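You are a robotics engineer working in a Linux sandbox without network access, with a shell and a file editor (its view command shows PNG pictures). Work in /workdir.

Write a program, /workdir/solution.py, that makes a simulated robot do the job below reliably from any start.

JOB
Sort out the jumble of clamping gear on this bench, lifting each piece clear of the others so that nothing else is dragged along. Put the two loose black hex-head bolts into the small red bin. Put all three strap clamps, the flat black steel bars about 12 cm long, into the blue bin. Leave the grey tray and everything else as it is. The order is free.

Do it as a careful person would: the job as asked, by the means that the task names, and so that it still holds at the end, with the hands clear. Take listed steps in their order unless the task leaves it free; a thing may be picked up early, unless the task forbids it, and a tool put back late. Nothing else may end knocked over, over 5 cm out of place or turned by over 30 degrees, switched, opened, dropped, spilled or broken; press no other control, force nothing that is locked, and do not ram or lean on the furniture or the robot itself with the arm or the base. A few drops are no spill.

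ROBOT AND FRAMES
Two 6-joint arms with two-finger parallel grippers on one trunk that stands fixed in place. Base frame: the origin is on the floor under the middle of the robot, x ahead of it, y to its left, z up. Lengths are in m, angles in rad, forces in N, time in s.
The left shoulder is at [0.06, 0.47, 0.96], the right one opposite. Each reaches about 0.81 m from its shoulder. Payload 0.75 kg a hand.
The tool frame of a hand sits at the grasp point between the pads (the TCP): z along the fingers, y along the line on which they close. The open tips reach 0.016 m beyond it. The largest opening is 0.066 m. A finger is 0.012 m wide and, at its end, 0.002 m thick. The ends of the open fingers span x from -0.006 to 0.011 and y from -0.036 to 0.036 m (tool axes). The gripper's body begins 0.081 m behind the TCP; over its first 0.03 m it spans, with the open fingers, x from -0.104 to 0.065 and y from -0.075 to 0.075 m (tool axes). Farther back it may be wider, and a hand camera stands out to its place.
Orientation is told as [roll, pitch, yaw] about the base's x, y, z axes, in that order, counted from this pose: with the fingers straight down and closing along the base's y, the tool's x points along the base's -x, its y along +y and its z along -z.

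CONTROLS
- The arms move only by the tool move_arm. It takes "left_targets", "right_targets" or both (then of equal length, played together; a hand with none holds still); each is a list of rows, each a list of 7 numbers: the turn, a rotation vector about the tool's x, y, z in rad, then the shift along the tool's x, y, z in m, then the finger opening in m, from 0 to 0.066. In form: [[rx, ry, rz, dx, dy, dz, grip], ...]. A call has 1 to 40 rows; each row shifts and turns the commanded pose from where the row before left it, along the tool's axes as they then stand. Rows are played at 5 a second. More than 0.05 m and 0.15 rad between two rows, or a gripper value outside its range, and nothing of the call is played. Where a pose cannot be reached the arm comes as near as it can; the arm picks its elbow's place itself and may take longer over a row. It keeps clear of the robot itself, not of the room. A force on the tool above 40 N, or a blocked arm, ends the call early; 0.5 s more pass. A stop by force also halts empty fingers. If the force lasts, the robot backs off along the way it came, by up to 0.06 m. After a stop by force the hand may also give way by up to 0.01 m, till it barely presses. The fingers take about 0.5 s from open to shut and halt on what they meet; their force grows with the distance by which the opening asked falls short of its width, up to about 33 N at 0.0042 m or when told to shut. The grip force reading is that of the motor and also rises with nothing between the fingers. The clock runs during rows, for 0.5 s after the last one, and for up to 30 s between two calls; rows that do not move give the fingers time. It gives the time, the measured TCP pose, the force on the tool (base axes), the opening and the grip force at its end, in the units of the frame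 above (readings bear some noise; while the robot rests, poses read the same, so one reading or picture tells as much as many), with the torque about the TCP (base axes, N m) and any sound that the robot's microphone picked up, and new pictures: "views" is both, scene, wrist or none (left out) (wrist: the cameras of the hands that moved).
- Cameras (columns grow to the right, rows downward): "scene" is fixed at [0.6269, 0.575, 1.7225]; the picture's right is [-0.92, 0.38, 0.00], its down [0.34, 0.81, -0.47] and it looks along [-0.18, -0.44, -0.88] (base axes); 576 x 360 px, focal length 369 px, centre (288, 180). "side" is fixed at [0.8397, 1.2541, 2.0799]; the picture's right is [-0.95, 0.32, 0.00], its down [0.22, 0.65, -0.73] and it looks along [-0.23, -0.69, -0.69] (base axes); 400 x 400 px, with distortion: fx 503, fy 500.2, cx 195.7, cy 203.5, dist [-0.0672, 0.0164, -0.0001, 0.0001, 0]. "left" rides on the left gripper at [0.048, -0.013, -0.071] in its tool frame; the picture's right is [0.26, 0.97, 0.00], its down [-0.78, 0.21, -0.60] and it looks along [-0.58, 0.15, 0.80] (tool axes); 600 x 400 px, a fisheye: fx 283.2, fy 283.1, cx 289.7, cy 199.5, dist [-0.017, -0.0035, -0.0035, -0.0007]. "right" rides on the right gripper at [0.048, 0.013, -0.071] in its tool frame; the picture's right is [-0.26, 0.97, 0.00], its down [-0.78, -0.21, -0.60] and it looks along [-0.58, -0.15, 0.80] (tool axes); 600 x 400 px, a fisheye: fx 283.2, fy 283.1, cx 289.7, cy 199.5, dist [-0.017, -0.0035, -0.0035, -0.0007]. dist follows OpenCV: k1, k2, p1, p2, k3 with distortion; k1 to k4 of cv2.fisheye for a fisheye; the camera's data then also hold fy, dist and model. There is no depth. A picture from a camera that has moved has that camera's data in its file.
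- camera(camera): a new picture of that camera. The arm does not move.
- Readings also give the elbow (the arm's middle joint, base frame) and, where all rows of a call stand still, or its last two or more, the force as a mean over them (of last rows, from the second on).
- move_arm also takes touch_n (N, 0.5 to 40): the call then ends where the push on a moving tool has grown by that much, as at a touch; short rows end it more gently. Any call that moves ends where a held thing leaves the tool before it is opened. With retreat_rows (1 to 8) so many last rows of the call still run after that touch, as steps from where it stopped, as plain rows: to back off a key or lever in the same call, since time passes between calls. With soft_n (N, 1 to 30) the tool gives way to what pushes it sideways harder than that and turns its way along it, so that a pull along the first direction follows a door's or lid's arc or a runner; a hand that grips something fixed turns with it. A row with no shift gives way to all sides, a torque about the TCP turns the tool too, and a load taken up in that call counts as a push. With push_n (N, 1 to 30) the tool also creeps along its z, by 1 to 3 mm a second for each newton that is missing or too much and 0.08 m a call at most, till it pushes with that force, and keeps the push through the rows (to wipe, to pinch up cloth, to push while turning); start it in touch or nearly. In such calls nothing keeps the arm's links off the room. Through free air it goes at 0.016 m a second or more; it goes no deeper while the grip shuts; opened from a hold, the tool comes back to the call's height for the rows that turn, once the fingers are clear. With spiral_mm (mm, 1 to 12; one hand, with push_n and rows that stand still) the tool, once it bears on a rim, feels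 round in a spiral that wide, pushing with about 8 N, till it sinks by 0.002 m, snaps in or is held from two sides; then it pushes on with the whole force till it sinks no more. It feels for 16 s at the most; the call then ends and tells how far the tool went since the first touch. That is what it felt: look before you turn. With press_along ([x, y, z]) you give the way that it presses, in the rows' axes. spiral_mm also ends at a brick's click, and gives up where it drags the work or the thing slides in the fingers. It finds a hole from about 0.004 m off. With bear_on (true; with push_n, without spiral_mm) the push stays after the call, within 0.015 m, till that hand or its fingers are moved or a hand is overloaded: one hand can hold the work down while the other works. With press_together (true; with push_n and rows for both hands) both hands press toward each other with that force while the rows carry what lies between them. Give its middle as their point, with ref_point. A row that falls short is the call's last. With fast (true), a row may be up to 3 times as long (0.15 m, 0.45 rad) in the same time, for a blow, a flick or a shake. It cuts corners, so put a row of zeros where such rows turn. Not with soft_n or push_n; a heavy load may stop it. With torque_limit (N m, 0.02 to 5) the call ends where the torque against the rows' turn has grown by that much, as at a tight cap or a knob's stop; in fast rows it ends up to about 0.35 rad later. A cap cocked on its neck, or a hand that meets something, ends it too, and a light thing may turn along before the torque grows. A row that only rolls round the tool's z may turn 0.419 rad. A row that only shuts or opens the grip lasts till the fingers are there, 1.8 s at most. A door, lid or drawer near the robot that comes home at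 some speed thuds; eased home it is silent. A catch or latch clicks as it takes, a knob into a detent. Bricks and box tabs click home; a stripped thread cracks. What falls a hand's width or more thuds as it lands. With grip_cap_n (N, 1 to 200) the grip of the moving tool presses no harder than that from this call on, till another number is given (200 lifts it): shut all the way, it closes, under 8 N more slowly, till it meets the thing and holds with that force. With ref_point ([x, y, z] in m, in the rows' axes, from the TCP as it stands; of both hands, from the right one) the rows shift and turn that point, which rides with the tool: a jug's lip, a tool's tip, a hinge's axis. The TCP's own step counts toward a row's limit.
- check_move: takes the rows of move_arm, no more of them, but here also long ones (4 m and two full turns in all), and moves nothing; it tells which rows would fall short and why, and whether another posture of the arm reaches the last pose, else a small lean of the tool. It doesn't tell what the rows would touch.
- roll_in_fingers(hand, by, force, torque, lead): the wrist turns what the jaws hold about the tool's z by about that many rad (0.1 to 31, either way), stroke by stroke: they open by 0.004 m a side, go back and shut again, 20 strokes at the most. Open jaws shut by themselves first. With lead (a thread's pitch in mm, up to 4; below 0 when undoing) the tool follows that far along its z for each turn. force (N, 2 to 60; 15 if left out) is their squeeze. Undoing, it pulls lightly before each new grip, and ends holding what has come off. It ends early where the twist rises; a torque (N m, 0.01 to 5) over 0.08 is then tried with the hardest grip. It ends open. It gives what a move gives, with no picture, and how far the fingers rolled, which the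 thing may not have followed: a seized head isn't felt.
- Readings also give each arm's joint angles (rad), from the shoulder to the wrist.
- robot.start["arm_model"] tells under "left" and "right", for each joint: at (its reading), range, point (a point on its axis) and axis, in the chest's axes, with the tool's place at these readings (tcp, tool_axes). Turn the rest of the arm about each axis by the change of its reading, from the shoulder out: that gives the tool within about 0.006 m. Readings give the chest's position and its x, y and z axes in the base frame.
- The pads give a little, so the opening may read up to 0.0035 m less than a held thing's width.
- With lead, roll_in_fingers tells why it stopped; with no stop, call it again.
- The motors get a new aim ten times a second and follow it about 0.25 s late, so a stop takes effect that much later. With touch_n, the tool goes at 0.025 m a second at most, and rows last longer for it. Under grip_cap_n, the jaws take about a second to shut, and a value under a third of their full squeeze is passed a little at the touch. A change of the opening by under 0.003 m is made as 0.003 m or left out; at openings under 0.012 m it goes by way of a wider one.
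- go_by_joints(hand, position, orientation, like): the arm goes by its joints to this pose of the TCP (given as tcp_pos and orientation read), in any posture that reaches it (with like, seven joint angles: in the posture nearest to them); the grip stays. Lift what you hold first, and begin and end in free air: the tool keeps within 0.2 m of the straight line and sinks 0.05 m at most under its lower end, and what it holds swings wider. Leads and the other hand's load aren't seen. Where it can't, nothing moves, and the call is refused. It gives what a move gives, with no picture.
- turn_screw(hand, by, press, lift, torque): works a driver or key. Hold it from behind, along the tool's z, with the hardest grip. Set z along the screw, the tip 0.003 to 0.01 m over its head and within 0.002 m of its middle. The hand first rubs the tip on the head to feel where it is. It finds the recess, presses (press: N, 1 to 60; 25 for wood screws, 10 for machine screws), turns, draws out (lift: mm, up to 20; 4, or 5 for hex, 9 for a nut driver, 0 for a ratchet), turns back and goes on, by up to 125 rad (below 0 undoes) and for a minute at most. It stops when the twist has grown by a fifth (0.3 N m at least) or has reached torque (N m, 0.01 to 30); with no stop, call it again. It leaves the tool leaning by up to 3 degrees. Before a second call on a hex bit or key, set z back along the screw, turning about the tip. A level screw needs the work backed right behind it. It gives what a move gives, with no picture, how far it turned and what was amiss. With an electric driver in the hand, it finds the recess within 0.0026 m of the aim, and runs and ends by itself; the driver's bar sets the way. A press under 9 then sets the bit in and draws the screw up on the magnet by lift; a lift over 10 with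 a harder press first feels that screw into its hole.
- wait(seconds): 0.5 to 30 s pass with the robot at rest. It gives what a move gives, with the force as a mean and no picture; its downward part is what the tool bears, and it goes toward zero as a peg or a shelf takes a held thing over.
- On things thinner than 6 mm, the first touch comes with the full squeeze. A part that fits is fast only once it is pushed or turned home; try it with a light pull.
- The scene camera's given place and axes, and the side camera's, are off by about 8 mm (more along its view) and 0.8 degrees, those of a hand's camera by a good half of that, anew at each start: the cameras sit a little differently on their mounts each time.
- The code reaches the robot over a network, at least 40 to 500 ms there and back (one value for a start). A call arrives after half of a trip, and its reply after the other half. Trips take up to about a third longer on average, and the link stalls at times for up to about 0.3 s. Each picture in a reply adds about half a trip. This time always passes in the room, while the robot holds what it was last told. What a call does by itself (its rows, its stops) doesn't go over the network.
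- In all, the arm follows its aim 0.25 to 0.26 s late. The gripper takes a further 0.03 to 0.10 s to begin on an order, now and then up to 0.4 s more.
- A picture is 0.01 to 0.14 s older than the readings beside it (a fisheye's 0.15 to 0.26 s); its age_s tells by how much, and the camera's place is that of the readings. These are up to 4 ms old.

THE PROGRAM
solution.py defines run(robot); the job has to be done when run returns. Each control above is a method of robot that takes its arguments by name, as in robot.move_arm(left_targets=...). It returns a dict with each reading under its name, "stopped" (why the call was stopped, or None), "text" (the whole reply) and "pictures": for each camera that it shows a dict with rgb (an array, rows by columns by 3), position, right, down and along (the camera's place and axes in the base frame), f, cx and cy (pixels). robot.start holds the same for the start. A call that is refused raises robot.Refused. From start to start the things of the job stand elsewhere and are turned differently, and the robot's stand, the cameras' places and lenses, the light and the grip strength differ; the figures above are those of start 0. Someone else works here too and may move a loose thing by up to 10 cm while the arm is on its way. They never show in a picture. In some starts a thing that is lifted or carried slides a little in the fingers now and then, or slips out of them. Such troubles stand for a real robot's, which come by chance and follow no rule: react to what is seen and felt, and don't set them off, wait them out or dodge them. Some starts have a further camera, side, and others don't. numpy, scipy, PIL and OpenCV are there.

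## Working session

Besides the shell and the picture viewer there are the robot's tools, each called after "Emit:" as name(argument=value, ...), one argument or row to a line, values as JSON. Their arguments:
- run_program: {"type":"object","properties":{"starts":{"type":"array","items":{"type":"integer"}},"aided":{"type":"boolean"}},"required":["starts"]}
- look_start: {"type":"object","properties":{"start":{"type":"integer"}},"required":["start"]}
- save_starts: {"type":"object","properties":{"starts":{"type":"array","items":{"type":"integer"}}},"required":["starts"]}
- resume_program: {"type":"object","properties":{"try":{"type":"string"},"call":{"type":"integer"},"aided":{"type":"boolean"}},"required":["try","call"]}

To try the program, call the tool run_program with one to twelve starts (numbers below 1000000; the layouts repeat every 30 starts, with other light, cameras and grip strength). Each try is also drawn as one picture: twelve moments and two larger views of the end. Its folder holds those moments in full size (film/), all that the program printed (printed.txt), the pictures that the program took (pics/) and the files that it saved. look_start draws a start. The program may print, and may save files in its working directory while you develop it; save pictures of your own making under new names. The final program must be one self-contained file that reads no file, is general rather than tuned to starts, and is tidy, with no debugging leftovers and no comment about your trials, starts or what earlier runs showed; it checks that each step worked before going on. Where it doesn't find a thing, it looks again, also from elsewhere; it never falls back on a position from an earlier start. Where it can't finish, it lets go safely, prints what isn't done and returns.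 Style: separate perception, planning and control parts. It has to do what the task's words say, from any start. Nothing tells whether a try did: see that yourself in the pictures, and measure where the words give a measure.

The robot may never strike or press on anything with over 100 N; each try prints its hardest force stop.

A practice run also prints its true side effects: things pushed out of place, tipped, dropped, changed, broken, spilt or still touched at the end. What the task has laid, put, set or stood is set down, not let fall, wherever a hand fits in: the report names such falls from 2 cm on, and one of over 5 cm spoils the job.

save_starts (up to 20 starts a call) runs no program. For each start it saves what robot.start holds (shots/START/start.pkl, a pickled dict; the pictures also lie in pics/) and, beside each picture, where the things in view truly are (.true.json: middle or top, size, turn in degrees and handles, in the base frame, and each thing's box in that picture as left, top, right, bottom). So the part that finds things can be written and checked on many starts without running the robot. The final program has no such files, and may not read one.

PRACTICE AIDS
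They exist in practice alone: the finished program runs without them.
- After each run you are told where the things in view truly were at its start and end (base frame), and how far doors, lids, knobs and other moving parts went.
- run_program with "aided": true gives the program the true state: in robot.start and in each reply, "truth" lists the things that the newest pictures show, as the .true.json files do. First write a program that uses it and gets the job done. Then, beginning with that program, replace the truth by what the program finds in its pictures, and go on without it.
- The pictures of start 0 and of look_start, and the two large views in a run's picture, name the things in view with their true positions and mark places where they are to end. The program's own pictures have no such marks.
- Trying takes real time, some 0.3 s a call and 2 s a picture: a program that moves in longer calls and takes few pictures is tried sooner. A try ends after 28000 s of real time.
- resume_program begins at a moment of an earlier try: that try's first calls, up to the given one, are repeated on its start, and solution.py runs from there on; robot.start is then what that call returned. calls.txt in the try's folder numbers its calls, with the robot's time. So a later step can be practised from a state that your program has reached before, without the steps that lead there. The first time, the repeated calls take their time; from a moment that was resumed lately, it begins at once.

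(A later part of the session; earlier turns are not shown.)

```bash
cd /workdir; cat src/66_place.py src/68_grasp.py; sed -n 1,164p src/20_models.py
```

```text
# --------------------------------------------------------------------------------------
# Planning: places in a bin
# --------------------------------------------------------------------------------------

# Each kind of way down: the hand's outward lean at the floor, its further lean at the rim,
# and how far it sinks while it shifts across.
WAY_KINDS = box((0.0, 0.13, 0.26), (0.0, 0.2), (0.0, 0.034))
RELEASE_PLAY = 0.011  # by how much the fingers open to let go
NO_LANE = 9.0  # the cost of leaving a piece no room in its bin

# Where a piece goes, how many are to follow it, and the arm that is to take it out again, if any.
Goal = collections.namedtuple("Goal", "container to_follow taker", defaults=(0, None))
Carry = collections.namedtuple("Carry", "cost route way_down")


def lanes_in(shape, size):
    """Where pieces of a size can lie side by side in a bin, with room for the fingers.

    Each row holds: pattern, lane, x, y, yaw. The lanes of one pattern fit beside each other.
    """
    inner, rows = 2 * (shape.half - WALL), []
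    pitch, border = size[1] + 0.016, size[1] / 2 + 0.026
    patterns = itertools.product((0, 1), (2, 3, 4), np.linspace(-0.34, 0.34, 5))
    for pattern, (way, count, skew) in enumerate(patterns):
        slack = (inner[1 - way] - (count - 1) * pitch - 2 * border) / (count + 1)
        if not -0.002 < slack < 0.016:
            continue
        free = (inner[way] - size[0]) / 2 - 0.011
        alongs = np.linspace(0, free, 1 + round(free / 0.025))
        for lane, along, flip in itertools.product(range(count), {*alongs, *-alongs}, (0, np.pi)):
            across = (lane - (count - 1) / 2) * (pitch + slack)
            x, y = np.roll((along, across), way)
            rows.append((pattern, lane, x, y, way * np.pi / 2 + flip + skew))
    return np.array(rows)


def ways_down(arm, load, container, lanes, top, floor, least_upper):
    """Postures from above a bin's rim down to each spot, by all the kinds of way there are.

    A slanted way enters over the pattern's nearest spot and shifts across under the rim.
    """
    corners = carry(load.lie, load.shape.corners)
    middle = (corners.min(0) + corners.max(0)) / 2
    spots = container.pose @ make_pose(lanes[:, 2:5] * (1, 1, 0), about(2, lanes[:, 4]))
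    outward = spots[:, :3, 3] - arm.shoulder
    same_pattern = lanes[:, :1] == lanes[:, 0]
    nearest = np.where(same_pattern, np.linalg.norm(outward, axis=1), np.inf).argmin(1)
    lean, entry_lean, dip = WAY_KINDS.T[..., None]
    shares, progress = np.array([(1, 0.85, 0.45, 0, 0), (0, 0.55, 0.9, 1, 100)])
    levels = np.maximum(top - np.where(dip > 0, dip, 0.057) * progress, floor)
    leans = lean + entry_lean * (levels - floor) / (top - floor)
    shifts = (outward[nearest] - outward)[:, None, None] * ((dip > 0) * shares)[..., None]
    turns = unit(np.cross(outward, UP))[:, None, None] * leans[..., None]
    upright = spots @ make_pose(-middle) @ load.lie @ inverse(load.pose)
    poses = reached = nudged(upright[:, None, None], np.concatenate([shifts, turns], -1))
    for _ in range(5):
        misses = levels - lowest(reached, carry(load.pose, load.shape.corners))
        poses = shifted(poses, np.multiply.outer(misses, UP))
        ways = arm.with_upper_arm(arm.joints(poses), least_upper)
        ways = arm.with_elbow(ways, np.minimum(ways[..., -1:, ELBOW], EASY_ELBOW))
        reached = arm.tool_pose(ways)
    return ways.reshape(-1, len(shares), 6)


def awkwardness(arm, ways, load, floor):
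    """A cost for each way down: for straining the arm, and for leaving the load high or tilted."""
    poses, kinds = arm.tool_pose(ways), np.tile(WAY_KINDS, (len(ways) // len(WAY_KINDS), 1))
    lying = poses[:, -1] @ load.pose @ inverse(load.lie)
    fall = lying[:, 2, 3] + lowest(load.lie, load.shape.corners) - floor
    swing = np.ptp(ways, axis=1).max(-1)
    stretching = np.ptp(np.minimum(ways[:, :-1, ELBOW], STRETCHED), axis=1) * (kinds[:, 2] > 0)
    return ((arm.strain(ways) + low_body_cost(poses)).max(-1) + (fall / 0.012) ** 2
            + 12 * (1 - lying[:, 2, 2]) + kinds @ (0, 2, 9) + 60 * stretching
            + np.where(swing < 1.0, swing ** 2, np.inf))


def costs_left_over(keys, lane_of, costs, to_follow):
    """For each way down, what it will cost the pieces to follow to take the lanes beside it."""
    lane_costs = np.array([costs[lane_of == i].min(initial=NO_LANE) for i in range(len(keys))])
    left_over = np.zeros(len(costs))
    for i, (pattern, lane) in enumerate(keys):
        others = sorted(lane_costs[(keys[:, 0] == pattern) & (keys[:, 1] != lane)])
        left_over[lane_of == i] = 0.5 * sum((others + [NO_LANE] * to_follow)[:to_follow])
    return left_over


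def costs_of_taking(arm, poses):
    """How hard an arm finds it to take a piece at each of the poses: far off, or crosswise."""
    outward = (poses[:, :3, 3] - arm.shoulder) * (1, 1, 0)
    alignment = np.abs((unit(outward) * poses[:, :3, 0]).sum(1))
    return 30 * np.maximum(np.linalg.norm(outward, axis=1) - 0.4, 0) + 8 * (1 - alignment)


def place_options(arm, start, load, width, goal, obstacles, top, floor):
    """Ways down into a container, with their costs and those that they leave to later steps.

    The pieces to follow no longer count for a way at whose top the hand has arrived.
    """
    lanes = lanes_in(goal.container.shape, np.ptp(carry(load.lie, load.shape.corners), axis=0))
    least_upper = least_upper_for(load.shape, start)
    ways = ways_down(arm, load, goal.container, lanes, top, floor, least_upper)
    change = np.abs(ways[:, 0] - start).sum(-1)
    costs = awkwardness(arm, ways, load, floor) + 0.05 * change ** 2

    keys, lane_of = np.unique(lanes[:, :2].repeat(len(WAY_KINDS), 0), axis=0, return_inverse=True)
    points = hand_points(width + RELEASE_PLAY / 2, load)
    kept = np.flatnonzero(costs < min(costs.min() + 5, HOPELESS))
    rough = crowding(arm.swept(ways[kept][:, (0, 3, 4)], points[::8]), obstacles).max(-1)
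    order = kept[np.argsort(costs[kept] + rough)]
    kept = np.concatenate([order[lane_of[order] == lane][:5] for lane in range(len(keys))])
    costs = costs[kept] + crowding(arm.swept(ways[kept], points), obstacles).max(-1)
    left_over = costs_left_over(keys, lane_of[kept], costs, goal.to_follow)
    left_over = (left_over + 1.2) * np.minimum(change[kept] / 0.6, 1)
    if goal.taker:
        left_over += costs_of_taking(goal.taker, arm.tool_pose(ways[kept, -1]) @ load.pose)
    return costs, left_over, ways[kept]


def plan_carry(arm, start, load, width, goal, obstacles, detours=0, duck=0.0):
    """The best Carry that brings a load to its Goal, or None.

    Only where the container's floor has no room is the load laid on what is there already.
    """
    tops = [top_of(thing) + 0.002 for thing in obstacles
            if thing.shape is load.shape and lies_in(thing, goal.container)]
    for storey, floor in enumerate([BENCH_TOP + FLOOR] + sorted(tops)[-1:]):
        costs, left_over, ways = place_options(
            arm, start, load, width, goal, obstacles, CARRY_HEIGHTS[0] - duck, floor)
        totals = np.where(costs < HOPELESS, costs + left_over, np.inf)
        best = Carry(np.inf, None, None)
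        for i in np.argsort(totals)[:8]:
            if totals[i] < best.cost - 1.5:
                cost, route = plan_route(
                    arm, start, ways[i, 0], width, obstacles, load, detours, duck)
                if cost < HOPELESS and cost + totals[i] < best.cost:
                    best = Carry(cost + totals[i], route, ways[i])
        if best.route is not None:
            return best._replace(cost=best.cost + storey * HOPELESS)
    return None


def up_to_rim(arm, route, load, container):
    """A long route only as far as a container's rim, where it pays to look again."""
    poses = arm.tool_pose(route)
    corners = carry(inverse(container.pose) @ poses @ load.pose, load.shape.corners)
    near = np.argmax((np.abs(corners[..., :2]) - container.shape.half).max(-1).min(-1) < 0.025)
    return route[:near] if gap_between(poses[0], poses[near])[0] > 0.07 else route
# --------------------------------------------------------------------------------------
# Planning: grasps
# --------------------------------------------------------------------------------------

TIP_BEYOND_GRIP = 0.007
FIRM_DEPTH = 0.013  # how far the fingers have to reach down a piece to carry it
TIGHT, TOO_TIGHT = 9.0, 20.0  # costs from which a grasp is put off, or not tried at all
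PLAYS = np.array([0.004, 0.006, 0.009, 0.012])  # gaps between an open finger and the piece


class Load:
    """A piece in the fingers. pose is in the tool's frame, lie in the piece's upright frame."""

    def __init__(self, piece, pose, lie):
        self.piece, self.shape, self.pose, self.lie = piece, piece.shape, pose, lie


class Grasp:
    """One way to take a piece. pose is that of the open hand in the piece's frame.

    A shallow grasp beside a wall serves only to ease the piece out, along the tool's y.
    skew is how much wider a piece that lies too flat to tip is to fingers that lean sideways.
    """

    def __init__(self, cost, shut_pose, width, skew, depth, plays, load):
        self.cost, self.width, self.skew, self.depth, self.load = cost, width, skew, depth, load
        self.ease_out = (depth < FIRM_DEPTH) * np.sign(plays[0] - plays[1]) * 0.017
        plays = np.minimum(plays, plays.min() + 0.004)
        self.pose = shut_pose @ make_pose((0, (plays[0] - plays[1]) / 2, 0))
        self.opening = width + plays.sum()


def leans(piece):
    """Whether a piece rests on something, and not flat on the floor."""
    return piece.pose[2, 3] > settled(piece.shape, piece.pose)[2, 3] + 0.008


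def from_the_top(pieces):
    """The pieces in groups: those that lean on something, then the clamps, then the bolts."""
    def depth(piece):
        return not leans(piece), not piece.shape.heavy

    return [list(group) for _, group in itertools.groupby(sorted(pieces, key=depth), depth)]


def upright_frame(pose):
    """A frame at a lying piece: x along it, y across the faces to grip, z up."""
    side = min(pose[:3, 1:3].T, key=lambda axis: abs(axis[2]))
    along = min(pose[:3, 0], np.cross(pose[:3, 0], side), key=lambda axis: abs(axis[2]))
    side = side * np.copysign(1, np.cross(along, side)[2])
    return make_pose(pose[:3, 3], np.c_[along, side, np.cross(along, side)])


def holds_on(shape, lie):
    """All ways to hold a piece, in its upright frame.

    Gives their costs and depths, the tool's poses as the fingers shut, and its poses once the
    piece has come square to them.
    """
    waist = carry(lie, shape.waist)
    top, bottom = waist[:, 2].max(), lowest(lie, shape.corners) + 0.0025
    deepest = max(top - 0.021, bottom)
    tips, stations, steep, off_middle_cost = [deepest], [0], 0.4, 300
    if shape.heavy:
        stations, steep = (-0.015, 0, 0.015), 0.24  # a flat face tips under a sideways lean
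    if shape.heavy and deepest > bottom:  # standing on its edge, it rises above the tray's rim
        tips += list(top - (0.016, 0.01, 0.007))
        off_middle_cost = 70  # held by its broad faces, it does not swing down so easily
    flip, pitch, roll, tip, station = combinations(
        (0, np.pi), np.linspace(-0.77, 0.77, 15), np.linspace(-steep, steep, 5), tips, stations)
    level = np.maximum(tip, bottom + 0.02 * roll ** 2) + TIP_BEYOND_GRIP  # one finger leans lower
    centres = waist.mean(0) * (1, 1, 0) + np.c_[station, 0 * tip, level]
    square = about(2, flip) @ FINGERS_DOWN @ about(1, pitch)
    shut, held = (make_pose(centres, axes) @ make_pose(-GRIP_POINT)
                  for axes in (about(0, roll) @ square, square))
    costs = (0.8 * pitch ** 2 + 0.7 * (roll / steep) ** 2 + 130 * (tip - deepest)
             + off_middle_cost * np.abs(station))
    return costs, top - tip, shut, held


def as_met(thing, piece):
    """A thing as it is to fingers at a piece: they cannot be on the other side of a thin wall."""
    if thing.shape.rank != CONTAINER:
        return thing
    shape = thing.shape.from_inside if lies_in(piece, thing) else thing.shape.from_outside
    return Thing(thing.name, shape, thing.pose)


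def finger_room(poses, side, width, ground, obstacles):
    """For each tool pose, the cost of the room that one finger has, and the play to give it."""
    points = carry(poses[:, None], finger_points(side, width / 2 + PLAYS))
    grounded = np.maximum(ground + 0.001 - points[..., 2].min(-1), 0)
    tightness = (crowding(points, obstacles).cumsum(-1) + 2 * (1 - PLAYS / PLAYS[-1]) ** 2
                 + (grounded / 0.004) ** 2)
    return tightness.min(-1), PLAYS[tightness.argmin(-1)]


def grasp_options(arm, piece, obstacles):
    """Grasps that the arm reaches and can lift from, best first, and few of each attitude."""
    frame = upright_frame(piece.pose)
    lie = inverse(frame) @ piece.pose
    _, width, height = np.ptp(carry(lie, piece.shape.waist), axis=0)
    ground = frame[2, 3] + lowest(lie, piece.shape.corners)
    costs, depths, shut, held = holds_on(piece.shape, lie)
    poses = frame @ shut
    joints = arm.joints(poses)
    lifts = plumb_path(arm, poses, [0.025, 0.05], least_upper_for(piece.shape, joints[:, None]))
    costs = costs + arm.strain(joints) + arm.strain(lifts).max(-1)
    reached = np.isfinite(costs)
    costs, depths, poses, held, lifts = (v[reached] for v in (costs, depths, poses, held, lifts))

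    plays, around = np.zeros((len(poses), 2)), [as_met(thing, piece) for thing in obstacles]
    for finger, side in enumerate((1, -1)):
        tightness, plays[:, finger] = finger_room(poses, side, width, ground, around)
        costs += tightness
    can_ease_out = (plays[:, 0] != plays[:, 1]) & (not leans(piece))
    costs[(depths < FIRM_DEPTH) & ~can_ease_out] = np.inf
    body = carry(np.concatenate([poses[:, None], arm.tool_pose(lifts[:, -1:])], 1), HAND.points)
    costs = costs + crowding(body, obstacles + [piece]).max(-1) + low_body_cost(poses)

    counts = collections.Counter()
    for i in np.argsort(costs):
        attitude = held[i, :3, :3].tobytes()
        counts[attitude] += 1
        if counts[attitude] <= 3:
            load, pose = Load(piece, inverse(held[i]) @ lie, lie), inverse(piece.pose) @ poses[i]
            skew = height * abs(poses[i, 2, 1]) * (piece.shape.heavy and width > height)
            yield Grasp(costs[i], pose, width, skew, depths[i], plays[i], load)


def way_in(arm, piece, grasp, heights):
    """The postures at heights over a grasp: plumb along flat faces, else as the fingers lean."""
    pose = piece.pose @ grasp.pose
    up = UP if piece.shape.heavy else UP - pose[2, 1] * pose[:3, 1]
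    return arm.joints(shifted(pose, np.outer(heights, up / up[2])))


def plan_lift(arm, pose, load, obstacles):
    """The way up from a grasp, which begins by drawing the piece away from its neighbours."""
    shifts = np.vstack([(0, 0), ring(0.004, 8), ring(0.008, 8)]) @ levelled(pose)[:3, :2].T
    points = carry(shifted(pose, shifts + 0.008 * UP), hand_points(0.02, load))
    shift = shifts[np.argmin(crowding(points, obstacles) + 3 * np.abs(shifts).sum(1))]
    return plumb_path(arm, shifted(pose, shift), np.linspace(0.006, 0.05, 5),
                      least_upper_for(load.shape, arm.joints(pose)))


def plan_grasp(arm, now, piece, goal, obstacles, failed):
    """The grasp that serves best for the whole way of a piece to its Goal, or None."""
    best_cost, best, tried = np.inf, None, [grasp.pose for grasp in failed]
    for grasp in grasp_options(arm, piece, obstacles):
        good_enough = best_cost < grasp.cost + 0.35 * len(tried) + 1.2 < HOPELESS
        if good_enough or grasp.cost > min(best_cost, TOO_TIGHT):
            break
        pose = piece.pose @ grasp.pose
        eased = shifted(piece.pose, grasp.ease_out * pose[:3, 1] * (1, 1, 0))
        if any(within(grasp.pose, other, 0.012, 0.13) for other in tried):
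            continue
        if grasp.ease_out and any(overlaps(piece.shape, eased, other) for other in obstacles):
            continue
        tried.append(grasp.pose)
        above = over(arm, pose, grasp.opening, obstacles)[-1]
        tightness = (crowding(arm.swept(above, hand_points(FULL_OPENING)), obstacles)
                     + arm.strain(above))
        if tightness >= HOPELESS / 2:
            continue
        lifted = plan_lift(arm, pose, grasp.load, obstacles)[-1]
        if plan := plan_carry(arm, lifted, grasp.load, grasp.width, goal, obstacles):
            cost = grasp.cost + tightness + plan.cost + 0.05 * np.abs(above - now).sum()
            if cost < best_cost:
                best_cost, best = cost, grasp
    return best
# --------------------------------------------------------------------------------------
# Shapes of the things and of the hand
# --------------------------------------------------------------------------------------

BENCH_TOP = 0.776
WALL = 0.0034  # from a bin's outline to its inner face
LIP = 0.0038  # how far its rim stands out
FLOOR = 0.0035
FULL_OPENING = 0.066
GRIP_POINT = np.array([0.003, 0.0, 0.009])  # the middle of the pads, in the tool's frame


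def prism(profile, ys):
    """The corners of a profile in the x-z plane, drawn out along y."""
    return [(x, y, z) for x, z in profile for y in ys]


def ring(radius, count, phase=0.0):
    angles = phase + np.arange(count) * 2 * np.pi / count
    return radius * np.c_[np.cos(angles), np.sin(angles)]


def rectangle(half_x, half_y):
    """Each side's two ends and its outward normal, at height zero."""
    corners = np.array([(1, -1, 0), (1, 1, 0), (-1, 1, 0), (-1, -1, 0)]) * [half_x, half_y, 0]
    return [(a, b, unit(a + b)) for a, b in zip(corners, np.roll(corners, -1, 0))]


def bin_shape(length, width, height, tint):
    """An open box, with its origin under the middle of its floor.

    from_inside and from_outside are the box with the room on the other side of its walls filled.
    """
    x, y, top = length / 2, width / 2, height * UP
    solids, edges = [box((-x + WALL, x - WALL), (-y + WALL, y - WALL), (-0.002, 0.001))], []
    for (a, b, out), (c, d, _), (e, f, _) in zip(
            *(rectangle(x - inset, y - inset) for inset in (-LIP, WALL, 0.001))):
        solids.append([c, d, e, f] + [corner + top for corner in (a, b, c, d)])
        back = unit(a - b)
        edges += [(a + top, b + top, UP, out), (c + top, d + top, UP, UP), (e, f, out, -UP),
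                  (e, e + top, out, back), (c + FLOOR * UP, d + FLOOR * UP, -out, -out)]
    shape = Shape(solids, length / 22, tint, edges)
    shape.half, shape.height = np.array([x, y]), height
    shape.rank, shape.step, shape.yaw_range = CONTAINER, 0.008 + length / 20, (0, np.pi)
    shape.core = box((-0.88, 0.88), (-0.85, 0.85), (0.15, 0.9)) * (x, y, height)
    banks = [[corner + end for corner in (c, d, 2 * c, 2 * d) for end in (top, -top)]
             for c, d, _ in rectangle(x - WALL, y - WALL)]
    shape.from_inside = Shape(solids[:1] + banks, 0.1)
    shape.from_outside = Shape([shape.corners], 0.1)
    return shape


def beam_shape():
    """A tapping arm's white beam, along x, with its origin on the bench under its free end."""
    def column(*levels):
        return [(x - 0.6, y, z) for radius, z in levels for x, y in ring(radius, 12)]

    def body(part):
        return [(x, side * y, z) for x, y, top in part for side in (-1, 1) for z in (0.249, top)]

    stations = [(-0.646, 0.012, 0.364), (-0.633, 0.033, 0.364), (-0.612, 0.046, 0.364),
                (-0.535, 0.046, 0.398), (-0.17, 0.046, 0.398), (-0.135, 0.043, 0.372),
                (-0.04, 0.04, 0.372), (-0.014, 0.028, 0.372), (-0.003, 0.01, 0.372)]
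    solids = [body(stations[:6]), body(stations[5:]), column((0.07, 0.0), (0.07, 0.012)),
              column((0.041, 0.012), (0.028, 0.09)), column((0.021, 0.09), (0.021, 0.215))]
    edges = [(a, b, n, m) for corners in solids for a, b, n, m in Solid(corners).edges()
             if not (a[0] == b[0] == stations[5][0] or 0 < a[2] == b[2] < 0.24)]
    face = np.array([0.0, -1.0, 0.0])
    screen = prism([(-0.536, 0.293), (-0.332, 0.293), (-0.332, 0.396), (-0.536, 0.396)], [-0.048])
    edges += [(a, b, face, face) for a, b in zip(screen, np.roll(screen, -1, 0))]
    shape = Shape(solids, 0.02, "light", edges)
    shape.polarity, shape.play = np.digitize(shape.points[:, 2], (0.09, 0.24)) - 1, 0.002
    shape.core = box(np.linspace(-0.61, -0.05, 9), [0.0], [0.275])
    shape.yaw_range = (0.5 * np.pi, 1.5 * np.pi)  # its column stands at the back
    keep_out = [(x * 1.02 + 0.007, side * (y + 0.007), z)
                for x, y, _ in stations for side in (-1, 1) for z in (0.242, 0.8)]
    shape.bulk, shape.margin = Shape([column((0.05, 0.0), (0.04, 0.24)), keep_out], 0.1), 0.027
    return shape


def chuck_shape():
    """The chuck and motor that hang from a tapping arm, with the origin at their lower end."""
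    shape = Shape([[(x, y, z) for x, y in ring(0.045, 12) for z in (-0.02, 0.35)]], 0.1)
    shape.margin = 0.015
    return shape


def piece_shape(solids, spacing, attitudes):
    """A loose steel piece. Its waist is the part that the fingers take."""
    shape = Shape(solids, spacing, "steel")
    heights = FLOOR - 0.0005 - (attitudes[:, 2] @ shape.corners.T).min(1)
    shape.rank, shape.step = PIECE, spacing + 0.002
    shape.lies = make_pose(np.outer(heights, UP), attitudes)
    return shape


def clamp_shape():
    """A strap clamp standing on its straight edge, nose along x, about its centre of mass."""
    profile = np.array([(-0.062, 0.0), (0.062, 0.0), (0.062, 0.0222), (0.0335, 0.0338),
                        (-0.0195, 0.0396), (-0.062, 0.034)]) - (-0.0025, 0.0175)
    attitudes = about(0, np.array([0.0, 0.5, -0.5]) * np.pi)
    shape = piece_shape([prism(profile, (-0.0095, 0.0095))], 0.005, attitudes)
    shape.core = box(np.linspace(-0.05, 0.055, 4), [0.0], (-0.009, 0.006))
    shape.waist, shape.heavy = box([0.0], (-0.01, 0.01), (-0.0175, 0.0203)), True
    return shape


def bolt_shape():
    """A hex-head bolt pointing along x, about its centre of mass."""
    head = [(x, y, z) for x in (-0.023, -0.013) for y, z in ring(0.0134, 6)]
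    shank = [(x, y, z) for x in (-0.0135, 0.037) for y, z in ring(0.0075, 10)]
    shape = piece_shape([head, shank], 0.004, about(1, np.array([0.08, -np.pi / 2])))
    shape.core = np.vstack([box(np.linspace(-0.008, 0.032, 4), [0], [0]),
                            box([-0.018], (-0.008, 0.008), [0])])
    shape.waist, shape.heavy = box((-0.027, 0.037), (-0.0075, 0.0075), (-0.005, 0.005)), False
    return shape


def finger_shape(opening):
    """Both fingers in the tool's frame, as the hand's camera sees them."""
    solids, edges = [], []
    for side in (-1, 1):
        def at(*points):
            return (np.array(points) * 1e-3 + (0, opening / 2, 0)) * (1, side, 1)

        tip_top, tip_low, tip_back = (8.3, 0.1, 15.7), (-1.2, -0.3, 14.8), (7.8, 1.6, 17.1)
        knee, knee_back, heel = (18.4, 6.1, -38.6), (19, 24.8, -38), (-24.5, 6.2, -49.9)
        window = (2, 1.7, -2.2)
        face = (0, -side, -0.1)
        edges += [(*at(tip_top, tip_low), face, (0, 0, 1)),
                  (*at(tip_low, heel), face, (-1, 0, 0.3)),
                  (*at(tip_back, knee_back), (1, 0, 0), (0, side, 0.4)),
                  (*at(tip_top, knee), face, face),
                  (*at(window, (10.6, 6.1, -45.5)), face, face),
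                  (*at(window, (-17.2, 6.9, -56.3)), face, face)]
        shoulder = [(19, -39), (27, -47), (28, -55), (24, -62), (-28, -62), (-26, -50)]
        solids += [at(tip_top, tip_low, tip_back, knee, knee_back, heel, (-24, 28, -50)),
                   at(*prism(shoulder, (6, 31))),
                   at(*box((-28, 23), (7, 40), (-62, -90)))]
    return Shape(solids, 0.003, "dark", edges)


def hand_shape():
    """The rail, both cameras and the wrist, in the tool's frame."""
    camera = [(0.039, -0.077), (0.055, -0.066), (0.065, -0.081), (0.049, -0.093)]
    spare_camera = [(-0.04, -0.115), (-0.102, -0.095), (-0.112, -0.117), (-0.075, -0.135),
                    (-0.04, -0.13)]
    return Shape([box((-0.04, 0.02), (-0.06, 0.06), (-0.081, -0.125)),
                  prism(spare_camera, (-0.022, 0.022)),
                  prism(camera, (-0.024, 0.024)),
                  box((-0.03, 0.03), (-0.035, 0.035), (-0.125, -0.225))], 0.011)


HAND = hand_shape()
FINGER = Shape([solid.corners for solid in finger_shape(0.0).solids[3:]], 0.009)
BEAM, CHUCK, CLAMP, BOLT = beam_shape(), chuck_shape(), clamp_shape(), bolt_shape()
TRAY = bin_shape(0.252, 0.182, 0.035, "grey")
RED_BIN = bin_shape(0.132, 0.102, 0.060, "red")
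BLUE_BIN = bin_shape(0.212, 0.157, 0.072, "blue")

# The bench bears a pair of tapping arms. These are their other parts, in the first beam's frame.
BESIDE_BEAM = [(BEAM, make_pose((0.636, 0.266, 0.0), about(2, -0.165))),
               (CHUCK, make_pose((-0.005, -0.582, 0.459))),
               (CHUCK, make_pose((0.629, -0.299, 0.48)))]
```

Emit:
run_program(
  starts=[316,317],
)

```text
start 316: the program ran to its end; ended at 401 s after 148 calls; force stops 0; side effects: none; picture: runs/076_start316/film.png
truly, at the start (base frame, m): long hex bolt middle [0.425, -0.085, 0.791], turned -120.0 degrees; reject bin middle [0.428, -0.376, 0.806], turned 116.0 degrees; long hex bolt middle [0.488, -0.08, 0.791], turned -70.0 degrees; strap clamp middle [0.474, 0.097, 0.799], turned 180.0 degrees; parts bin middle [0.648, 0.325, 0.812], turned 80.0 degrees; strap clamp middle [0.425, 0.024, 0.799], turned -90.0 degrees; strap clamp middle [0.488, 0.024, 0.799], turned -90.0 degrees; first bench front tapping arm lower bar middle [0.343, 0.0, 1.335], turned to -0.0 degrees (shut 9.0, open -56.0); empty tap holder middle [0.04, 0.149, 1.273], turned -180.0 degrees; report tray middle [0.455, -0.01, 0.793], turned -90.0 degrees; first bench front tapping arm elbow middle [0.559, -0.105, 1.24], turned to -0.0 degrees (shut -64.0, open 236.0); first bench front tapping arm chuck middle [0.04, 0.149, 1.31], turned to -0.0 degrees (shut 0.0, open 360.0); first bench front tapping arm gas spring rod middle [0.504, -0.016, 1.283], turned to -0.0 degrees (shut -80.0, open 80.0); first bench front tapping arm gas spring middle [0.413, 0.029, 1.385], slid to -0.0 (shut -0.12, open 0.12); first bench front tapping arm upper bar middle [0.347, -0.001, 1.431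], turned to -0.0 degrees (shut -61.0, open 14.0); shop rag middle [0.667, -0.209, 0.789], its own corners [[0.706, -0.14, 0.787], [0.62, -0.192, 0.777], [0.695, -0.28, 0.777], [0.611, -0.197, 0.777]], 40% lying open
truly, at the end (base frame, m): long hex bolt middle [0.45, -0.362, 0.791], turned 138.0 degrees; reject bin middle [0.428, -0.376, 0.806], turned 117.0 degrees; long hex bolt middle [0.412, -0.381, 0.791], turned 109.0 degrees; strap clamp middle [0.593, 0.335, 0.799], turned -91.0 degrees; parts bin middle [0.648, 0.325, 0.812], turned 80.0 degrees; strap clamp middle [0.677, 0.316, 0.799], turned -81.0 degrees; strap clamp middle [0.628, 0.323, 0.799], turned -81.0 degrees; empty tap holder middle [0.445, 0.39, 0.813], turned 180.0 degrees; setting block middle [0.675, -0.34, 0.802], turned -132.0 degrees; first bench rear tapping arm housing middle [0.67, -0.57, 1.095], turned to 0.0 degrees (shut -110.0, open 110.0); shop rag middle [0.667, -0.209, 0.789], its own corners [[0.706, -0.14, 0.787], [0.62, -0.192, 0.777], [0.695, -0.28, 0.777], [0.611, -0.197, 0.777]], 40% lying open; first bench right drawer middle [0.5, -0.216, 0.602], slid to 0.0 (shut 0.0, open 0.38); first bench front tapping arm housing middle [0.707, 0.145, 1.095], turned to 0.0 degrees (shut -110.0, open 110.0); first bench left drawer middle [0.5, 0.216, 0.602], slid to 0.0 (shut 0.0, open 0.38); first bench rear tapping arm power switch middle [0.768, -0.449, 1.19], turned to 0.0 degrees (shut 0.0, open 90.0); adjustable wrench middle [0.787, -0.177, 0.784], turned -140.0 degrees
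truly, parts that move: first bench front tapping arm lower bar turns from 9 (shut) to -56 (open) degrees: -0 at the start, -0 to -0 on the way, -0 at the end; first bench front tapping arm elbow turns from -64 (shut) to 236 (open) degrees: -0 at the start, -0 to -0 on the way, -0 at the end; first bench front tapping arm chuck turns from 0 (shut) to 360 (open) degrees: -0 at the start, -0 to -0 on the way, -0 at the end; first bench front tapping arm gas spring rod turns from -80 (shut) to 80 (open) degrees: -0 at the start, -0 to -0 on the way, -0 at the end; first bench front tapping arm gas spring slides from -120 (shut) to 120 (open) mm: -0 at the start, -0 to -0 on the way, -0 at the end; first bench front tapping arm upper bar turns from -61 (shut) to 14 (open) degrees: -0 at the start, -0 to -0 on the way, -0 at the end; first bench rear tapping arm housing turns from -110 (shut) to 110 (open) degrees: 0 at the start, 0 to 0 on the way, 0 at the end; first bench front tapping arm housing turns from -110 (shut) to 110 (open) degrees: 0 at the start, 0 to 0 on the way, 0 at the end
Setback: the strap clamp slipped out

start 317: the program ran to its end; ended at 636 s after 172 calls; force stops 3, the hardest at 40 N; side effects: none; picture: runs/076_start317/film.png
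truly, at the start (base frame, m): long hex bolt middle [0.375, -0.085, 0.791], turned -120.0 degrees; reject bin middle [0.423, -0.387, 0.806], turned -99.0 degrees; long hex bolt middle [0.438, -0.08, 0.791], turned -70.0 degrees; strap clamp middle [0.424, 0.097, 0.799], turned 180.0 degrees; parts bin middle [0.69, 0.198, 0.812], turned 47.0 degrees; strap clamp middle [0.375, 0.024, 0.799], turned -90.0 degrees; strap clamp middle [0.438, 0.024, 0.799], turned -90.0 degrees; first bench front tapping arm lower bar middle [0.293, 0.0, 1.335], turned to -0.0 degrees (shut 9.0, open -56.0); first bench front tapping arm gas spring rod middle [0.454, -0.016, 1.283], turned to -0.0 degrees (shut -80.0, open 80.0); first bench front tapping arm elbow middle [0.509, -0.105, 1.24], turned to -0.0 degrees (shut -64.0, open 236.0); first bench front tapping arm gas spring middle [0.363, 0.029, 1.385], slid to -0.0 (shut -0.12, open 0.12); report tray middle [0.405, -0.01, 0.793], turned -90.0 degrees; first bench front tapping arm housing middle [0.657, 0.145, 1.095], turned to 0.0 degrees (shut -110.0, open 110.0); first bench front tapping arm upper bar middle [0.297, -0.001, 1.431], turned to -0.0 degrees (shut -61.0, open 14.0); empty tap holder middle [-0.01, 0.149, 1.273], turned -180.0 degrees; empty tap holder middle [0.395, 0.39, 0.813], turned 180.0 degrees
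truly, at the end (base frame, m): long hex bolt middle [0.446, -0.388, 0.792], turned -99.0 degrees; reject bin middle [0.42, -0.387, 0.806], turned -98.0 degrees; long hex bolt middle [0.403, -0.383, 0.79], turned -115.0 degrees; strap clamp middle [0.648, 0.194, 0.837], turned 149.0 degrees; parts bin middle [0.69, 0.198, 0.812], turned 47.0 degrees; strap clamp middle [0.645, 0.191, 0.799], turned -52.0 degrees; strap clamp middle [0.676, 0.22, 0.799], turned -36.0 degrees; empty tap holder middle [0.395, 0.39, 0.813], turned 180.0 degrees; setting block middle [0.625, -0.34, 0.802], turned -132.0 degrees; first bench rear tapping arm housing middle [0.62, -0.57, 1.095], turned to 0.0 degrees (shut -110.0, open 110.0); shop rag middle [0.617, -0.209, 0.789], its own corners [[0.656, -0.14, 0.787], [0.57, -0.192, 0.777], [0.645, -0.28, 0.777], [0.561, -0.197, 0.777]], 40% lying open; first bench front tapping arm housing middle [0.657, 0.145, 1.095], turned to -0.0 degrees (shut -110.0, open 110.0); first bench rear tapping arm power switch middle [0.718, -0.449, 1.19], turned to 0.0 degrees (shut 0.0, open 90.0); adjustable wrench middle [0.737, -0.177, 0.784], turned -140.0 degrees; first bench right drawer middle [0.45, -0.216, 0.602], slid to 0.0 (shut 0.0, open 0.38); first bench left drawer middle [0.45, 0.216, 0.602], slid to 0.0 (shut 0.0, open 0.38)
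truly, parts that move: first bench front tapping arm lower bar turns from 9 (shut) to -56 (open) degrees: -0 at the start, -0 to -0 on the way, -0 at the end; first bench front tapping arm gas spring rod turns from -80 (shut) to 80 (open) degrees: -0 at the start, -0 to -0 on the way, -0 at the end; first bench front tapping arm elbow turns from -64 (shut) to 236 (open) degrees: -0 at the start, -0 to -0 on the way, -0 at the end; first bench front tapping arm gas spring slides from -120 (shut) to 120 (open) mm: -0 at the start, -0 to -0 on the way, -0 at the end; first bench front tapping arm housing turns from -110 (shut) to 110 (open) degrees: 0 at the start, 0 to 0 on the way, -0 at the end; first bench front tapping arm upper bar turns from -61 (shut) to 14 (open) degrees: -0 at the start, -0 to -0 on the way, -0 at the end; first bench rear tapping arm housing turns from -110 (shut) to 110 (open) degrees: 0 at the start, 0 to 0 on the way, 0 at the end; first bench rear tapping arm power switch turns from 0 (shut) to 90 (open) degrees: 0 at the start, 0 to 0 on the way, 0 at the end
Not done: a strap clamp is not seen in the blue bin.
```

View /workdir/runs/076_start317/film.png

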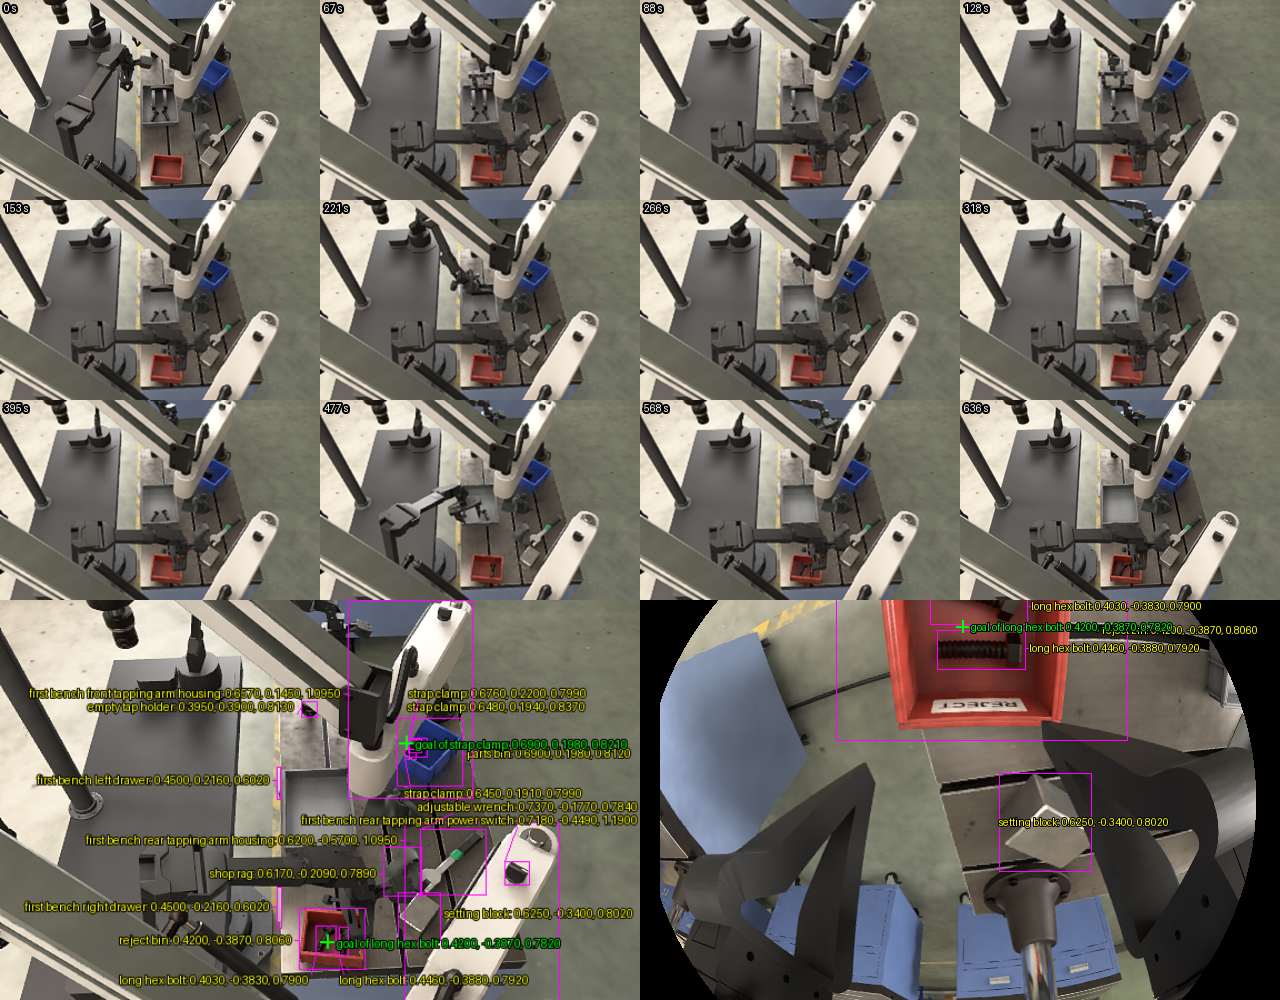

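```bash
cd /workdir; cat runs/076_start317/printed.txt; cat runs/076_start317/calls.txt | cut -c1-150 | sed -n 60,175p; ls runs/076_start317/pics | tr '\n' ' '; cat dev/mon.py
```

```text
Not done: a strap clamp is not seen in the blue bin.
60 218.8 s move_arm
61 219.9 s move_arm
62 221.3 s move_arm
63 222.7 s move_arm
64 245.6 s move_arm
65 245.7 s camera
66 248.2 s move_arm
67 248.3 s camera
68 250.9 s move_arm
69 252.3 s move_arm
70 254.8 s move_arm
71 254.9 s camera
72 266.3 s move_arm
73 269.7 s move_arm
74 269.8 s camera
75 278.5 s move_arm
76 278.6 s camera
77 282.8 s move_arm
78 284.0 s move_arm
79 285.2 s move_arm
80 288.5 s move_arm
81 289.7 s move_arm
82 290.7 s move_arm
83 291.8 s move_arm
84 293.0 s move_arm
85 294.2 s move_arm
86 295.3 s move_arm
87 296.5 s move_arm
88 298.1 s move_arm
89 299.6 s move_arm
90 299.7 s camera
91 311.7 s move_arm
92 311.9 s camera
93 317.8 s move_arm
94 317.9 s camera
95 324.0 s move_arm
96 324.2 s camera
97 340.6 s move_arm
98 340.7 s camera
99 355.2 s move_arm
100 355.3 s camera
101 359.6 s move_arm
102 359.8 s camera
103 367.4 s move_arm
104 367.6 s camera
105 395.0 s move_arm
106 395.1 s camera
107 429.2 s move_arm
108 436.9 s move_arm
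109 437.0 s camera
110 439.7 s move_arm
111 439.8 s camera
112 442.2 s move_arm
113 443.6 s move_arm
114 446.1 s move_arm
115 446.2 s camera
116 450.1 s move_arm
117 450.2 s camera
118 453.1 s move_arm
119 453.2 s camera
120 456.5 s move_arm
121 458.1 s move_arm
122 459.1 s move_arm
123 460.2 s move_arm
124 461.2 s move_arm
125 462.3 s move_arm
126 463.7 s move_arm
127 465.9 s move_arm
128 467.3 s move_arm
129 467.5 s camera
130 477.2 s move_arm
131 480.2 s move_arm
132 480.4 s camera
133 483.9 s move_arm
134 484.0 s camera
135 486.8 s move_arm
136 488.2 s move_arm
137 490.6 s move_arm
138 490.7 s camera
139 496.2 s move_arm
140 496.3 s camera
141 500.2 s move_arm
142 500.3 s camera
143 503.6 s move_arm
144 505.2 s move_arm
145 506.2 s move_arm
146 507.3 s move_arm
147 508.3 s move_arm
148 509.3 s move_arm
149 510.4 s move_arm
150 511.4 s move_arm
151 512.8 s move_arm
152 515.0 s move_arm
153 516.5 s move_arm
154 516.6 s camera
155 519.4 s move_arm
156 521.6 s move_arm
157 521.8 s camera
158 525.9 s move_arm
159 526.0 s camera
160 535.3 s move_arm
161 535.5 s camera
162 545.0 s move_arm
163 545.1 s camera
164 554.9 s move_arm
165 555.0 s camera
166 558.6 s move_arm
167 558.8 s camera
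168 568.5 s move_arm
169 568.6 s camera
170 601.7 s move_arm
171 601.8 s camera
172 635.9 s move_arm
000_left.json 000_left.png 000_right.json 000_right.png 000_scene.json 000_scene.png 000_side.json 000_side.png 004_left.json 004_left.png 007_left.json 007_left.png 010_left.json 010_left.png 012_left.json 012_left.png 017_left.json 017_left.png 020_left.json 020_left.png 022_left.json 022_left.png 034_left.json 034_left.png 037_left.json 037_left.png 039_left.json 039_left.png 044_left.json 044_left.png 046_left.json 046_left.png 049_left.json 049_left.png 060_left.json 060_left.png 064_left.json 064_left.png 067_left.json 067_left.png 081_left.json 081_left.png 083_left.json 083_left.png 087_left.json 087_left.png 091_left.json 091_left.png 093_left.json 093_left.png 109_left.json 109_left.png 111_left.json 111_left.png 114_left.json 114_left.png 116_left.json 116_left.png 119_left.json 119_left.png 121_left.json 121_left.png 124_left.json 124_left.png 126_left.json 126_left.png 129_left.json 129_left.png 133_right.json 133_right.png 135_right.json 135_right.png 139_right.json 139_right.png 141_right.json 141_right.png 144_right.json 144_right.png 154_right.json 154_right.png 158_right.json 158_right.png 160_right.json 160_right.png 164_right.json 164_right.png 166_right.json 166_right.png 168_right.json 168_right.png 181_right.json 181_right.png 184_left.json 184_left.png 186_left.json 186_left.png 189_left.json 189_left.png 191_left.json 191_left.png 193_left.json 193_left.png 195_left.json 195_left.png 198_left.json 198_left.png 201_left.json 201_left.png import sys
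from PIL import Image, ImageDraw
run,names=sys.argv[1],sys.argv[2:]
W=Image.new('RGB',(1600,267*((len(names)+3)//4)))
for i,n in enumerate(names):
    f=n if '_' in n else n+'_left'
    im=Image.open(f'/workdir/runs/{run}/pics/{f}.png').convert('RGB').resize((400,267))
    ImageDraw.Draw(im).text((5,5),n,fill=(255,255,0))
    W.paste(im,(400*(i%4),267*(i//4)))
W.save('/tmp/m.png')
```

```bash
cd /workdir; python3 dev/mon.py 076_start317 064 067 081 083 087 091 093 109 111 114 116 119 186 189 193 201
```

```text
(no output)
```

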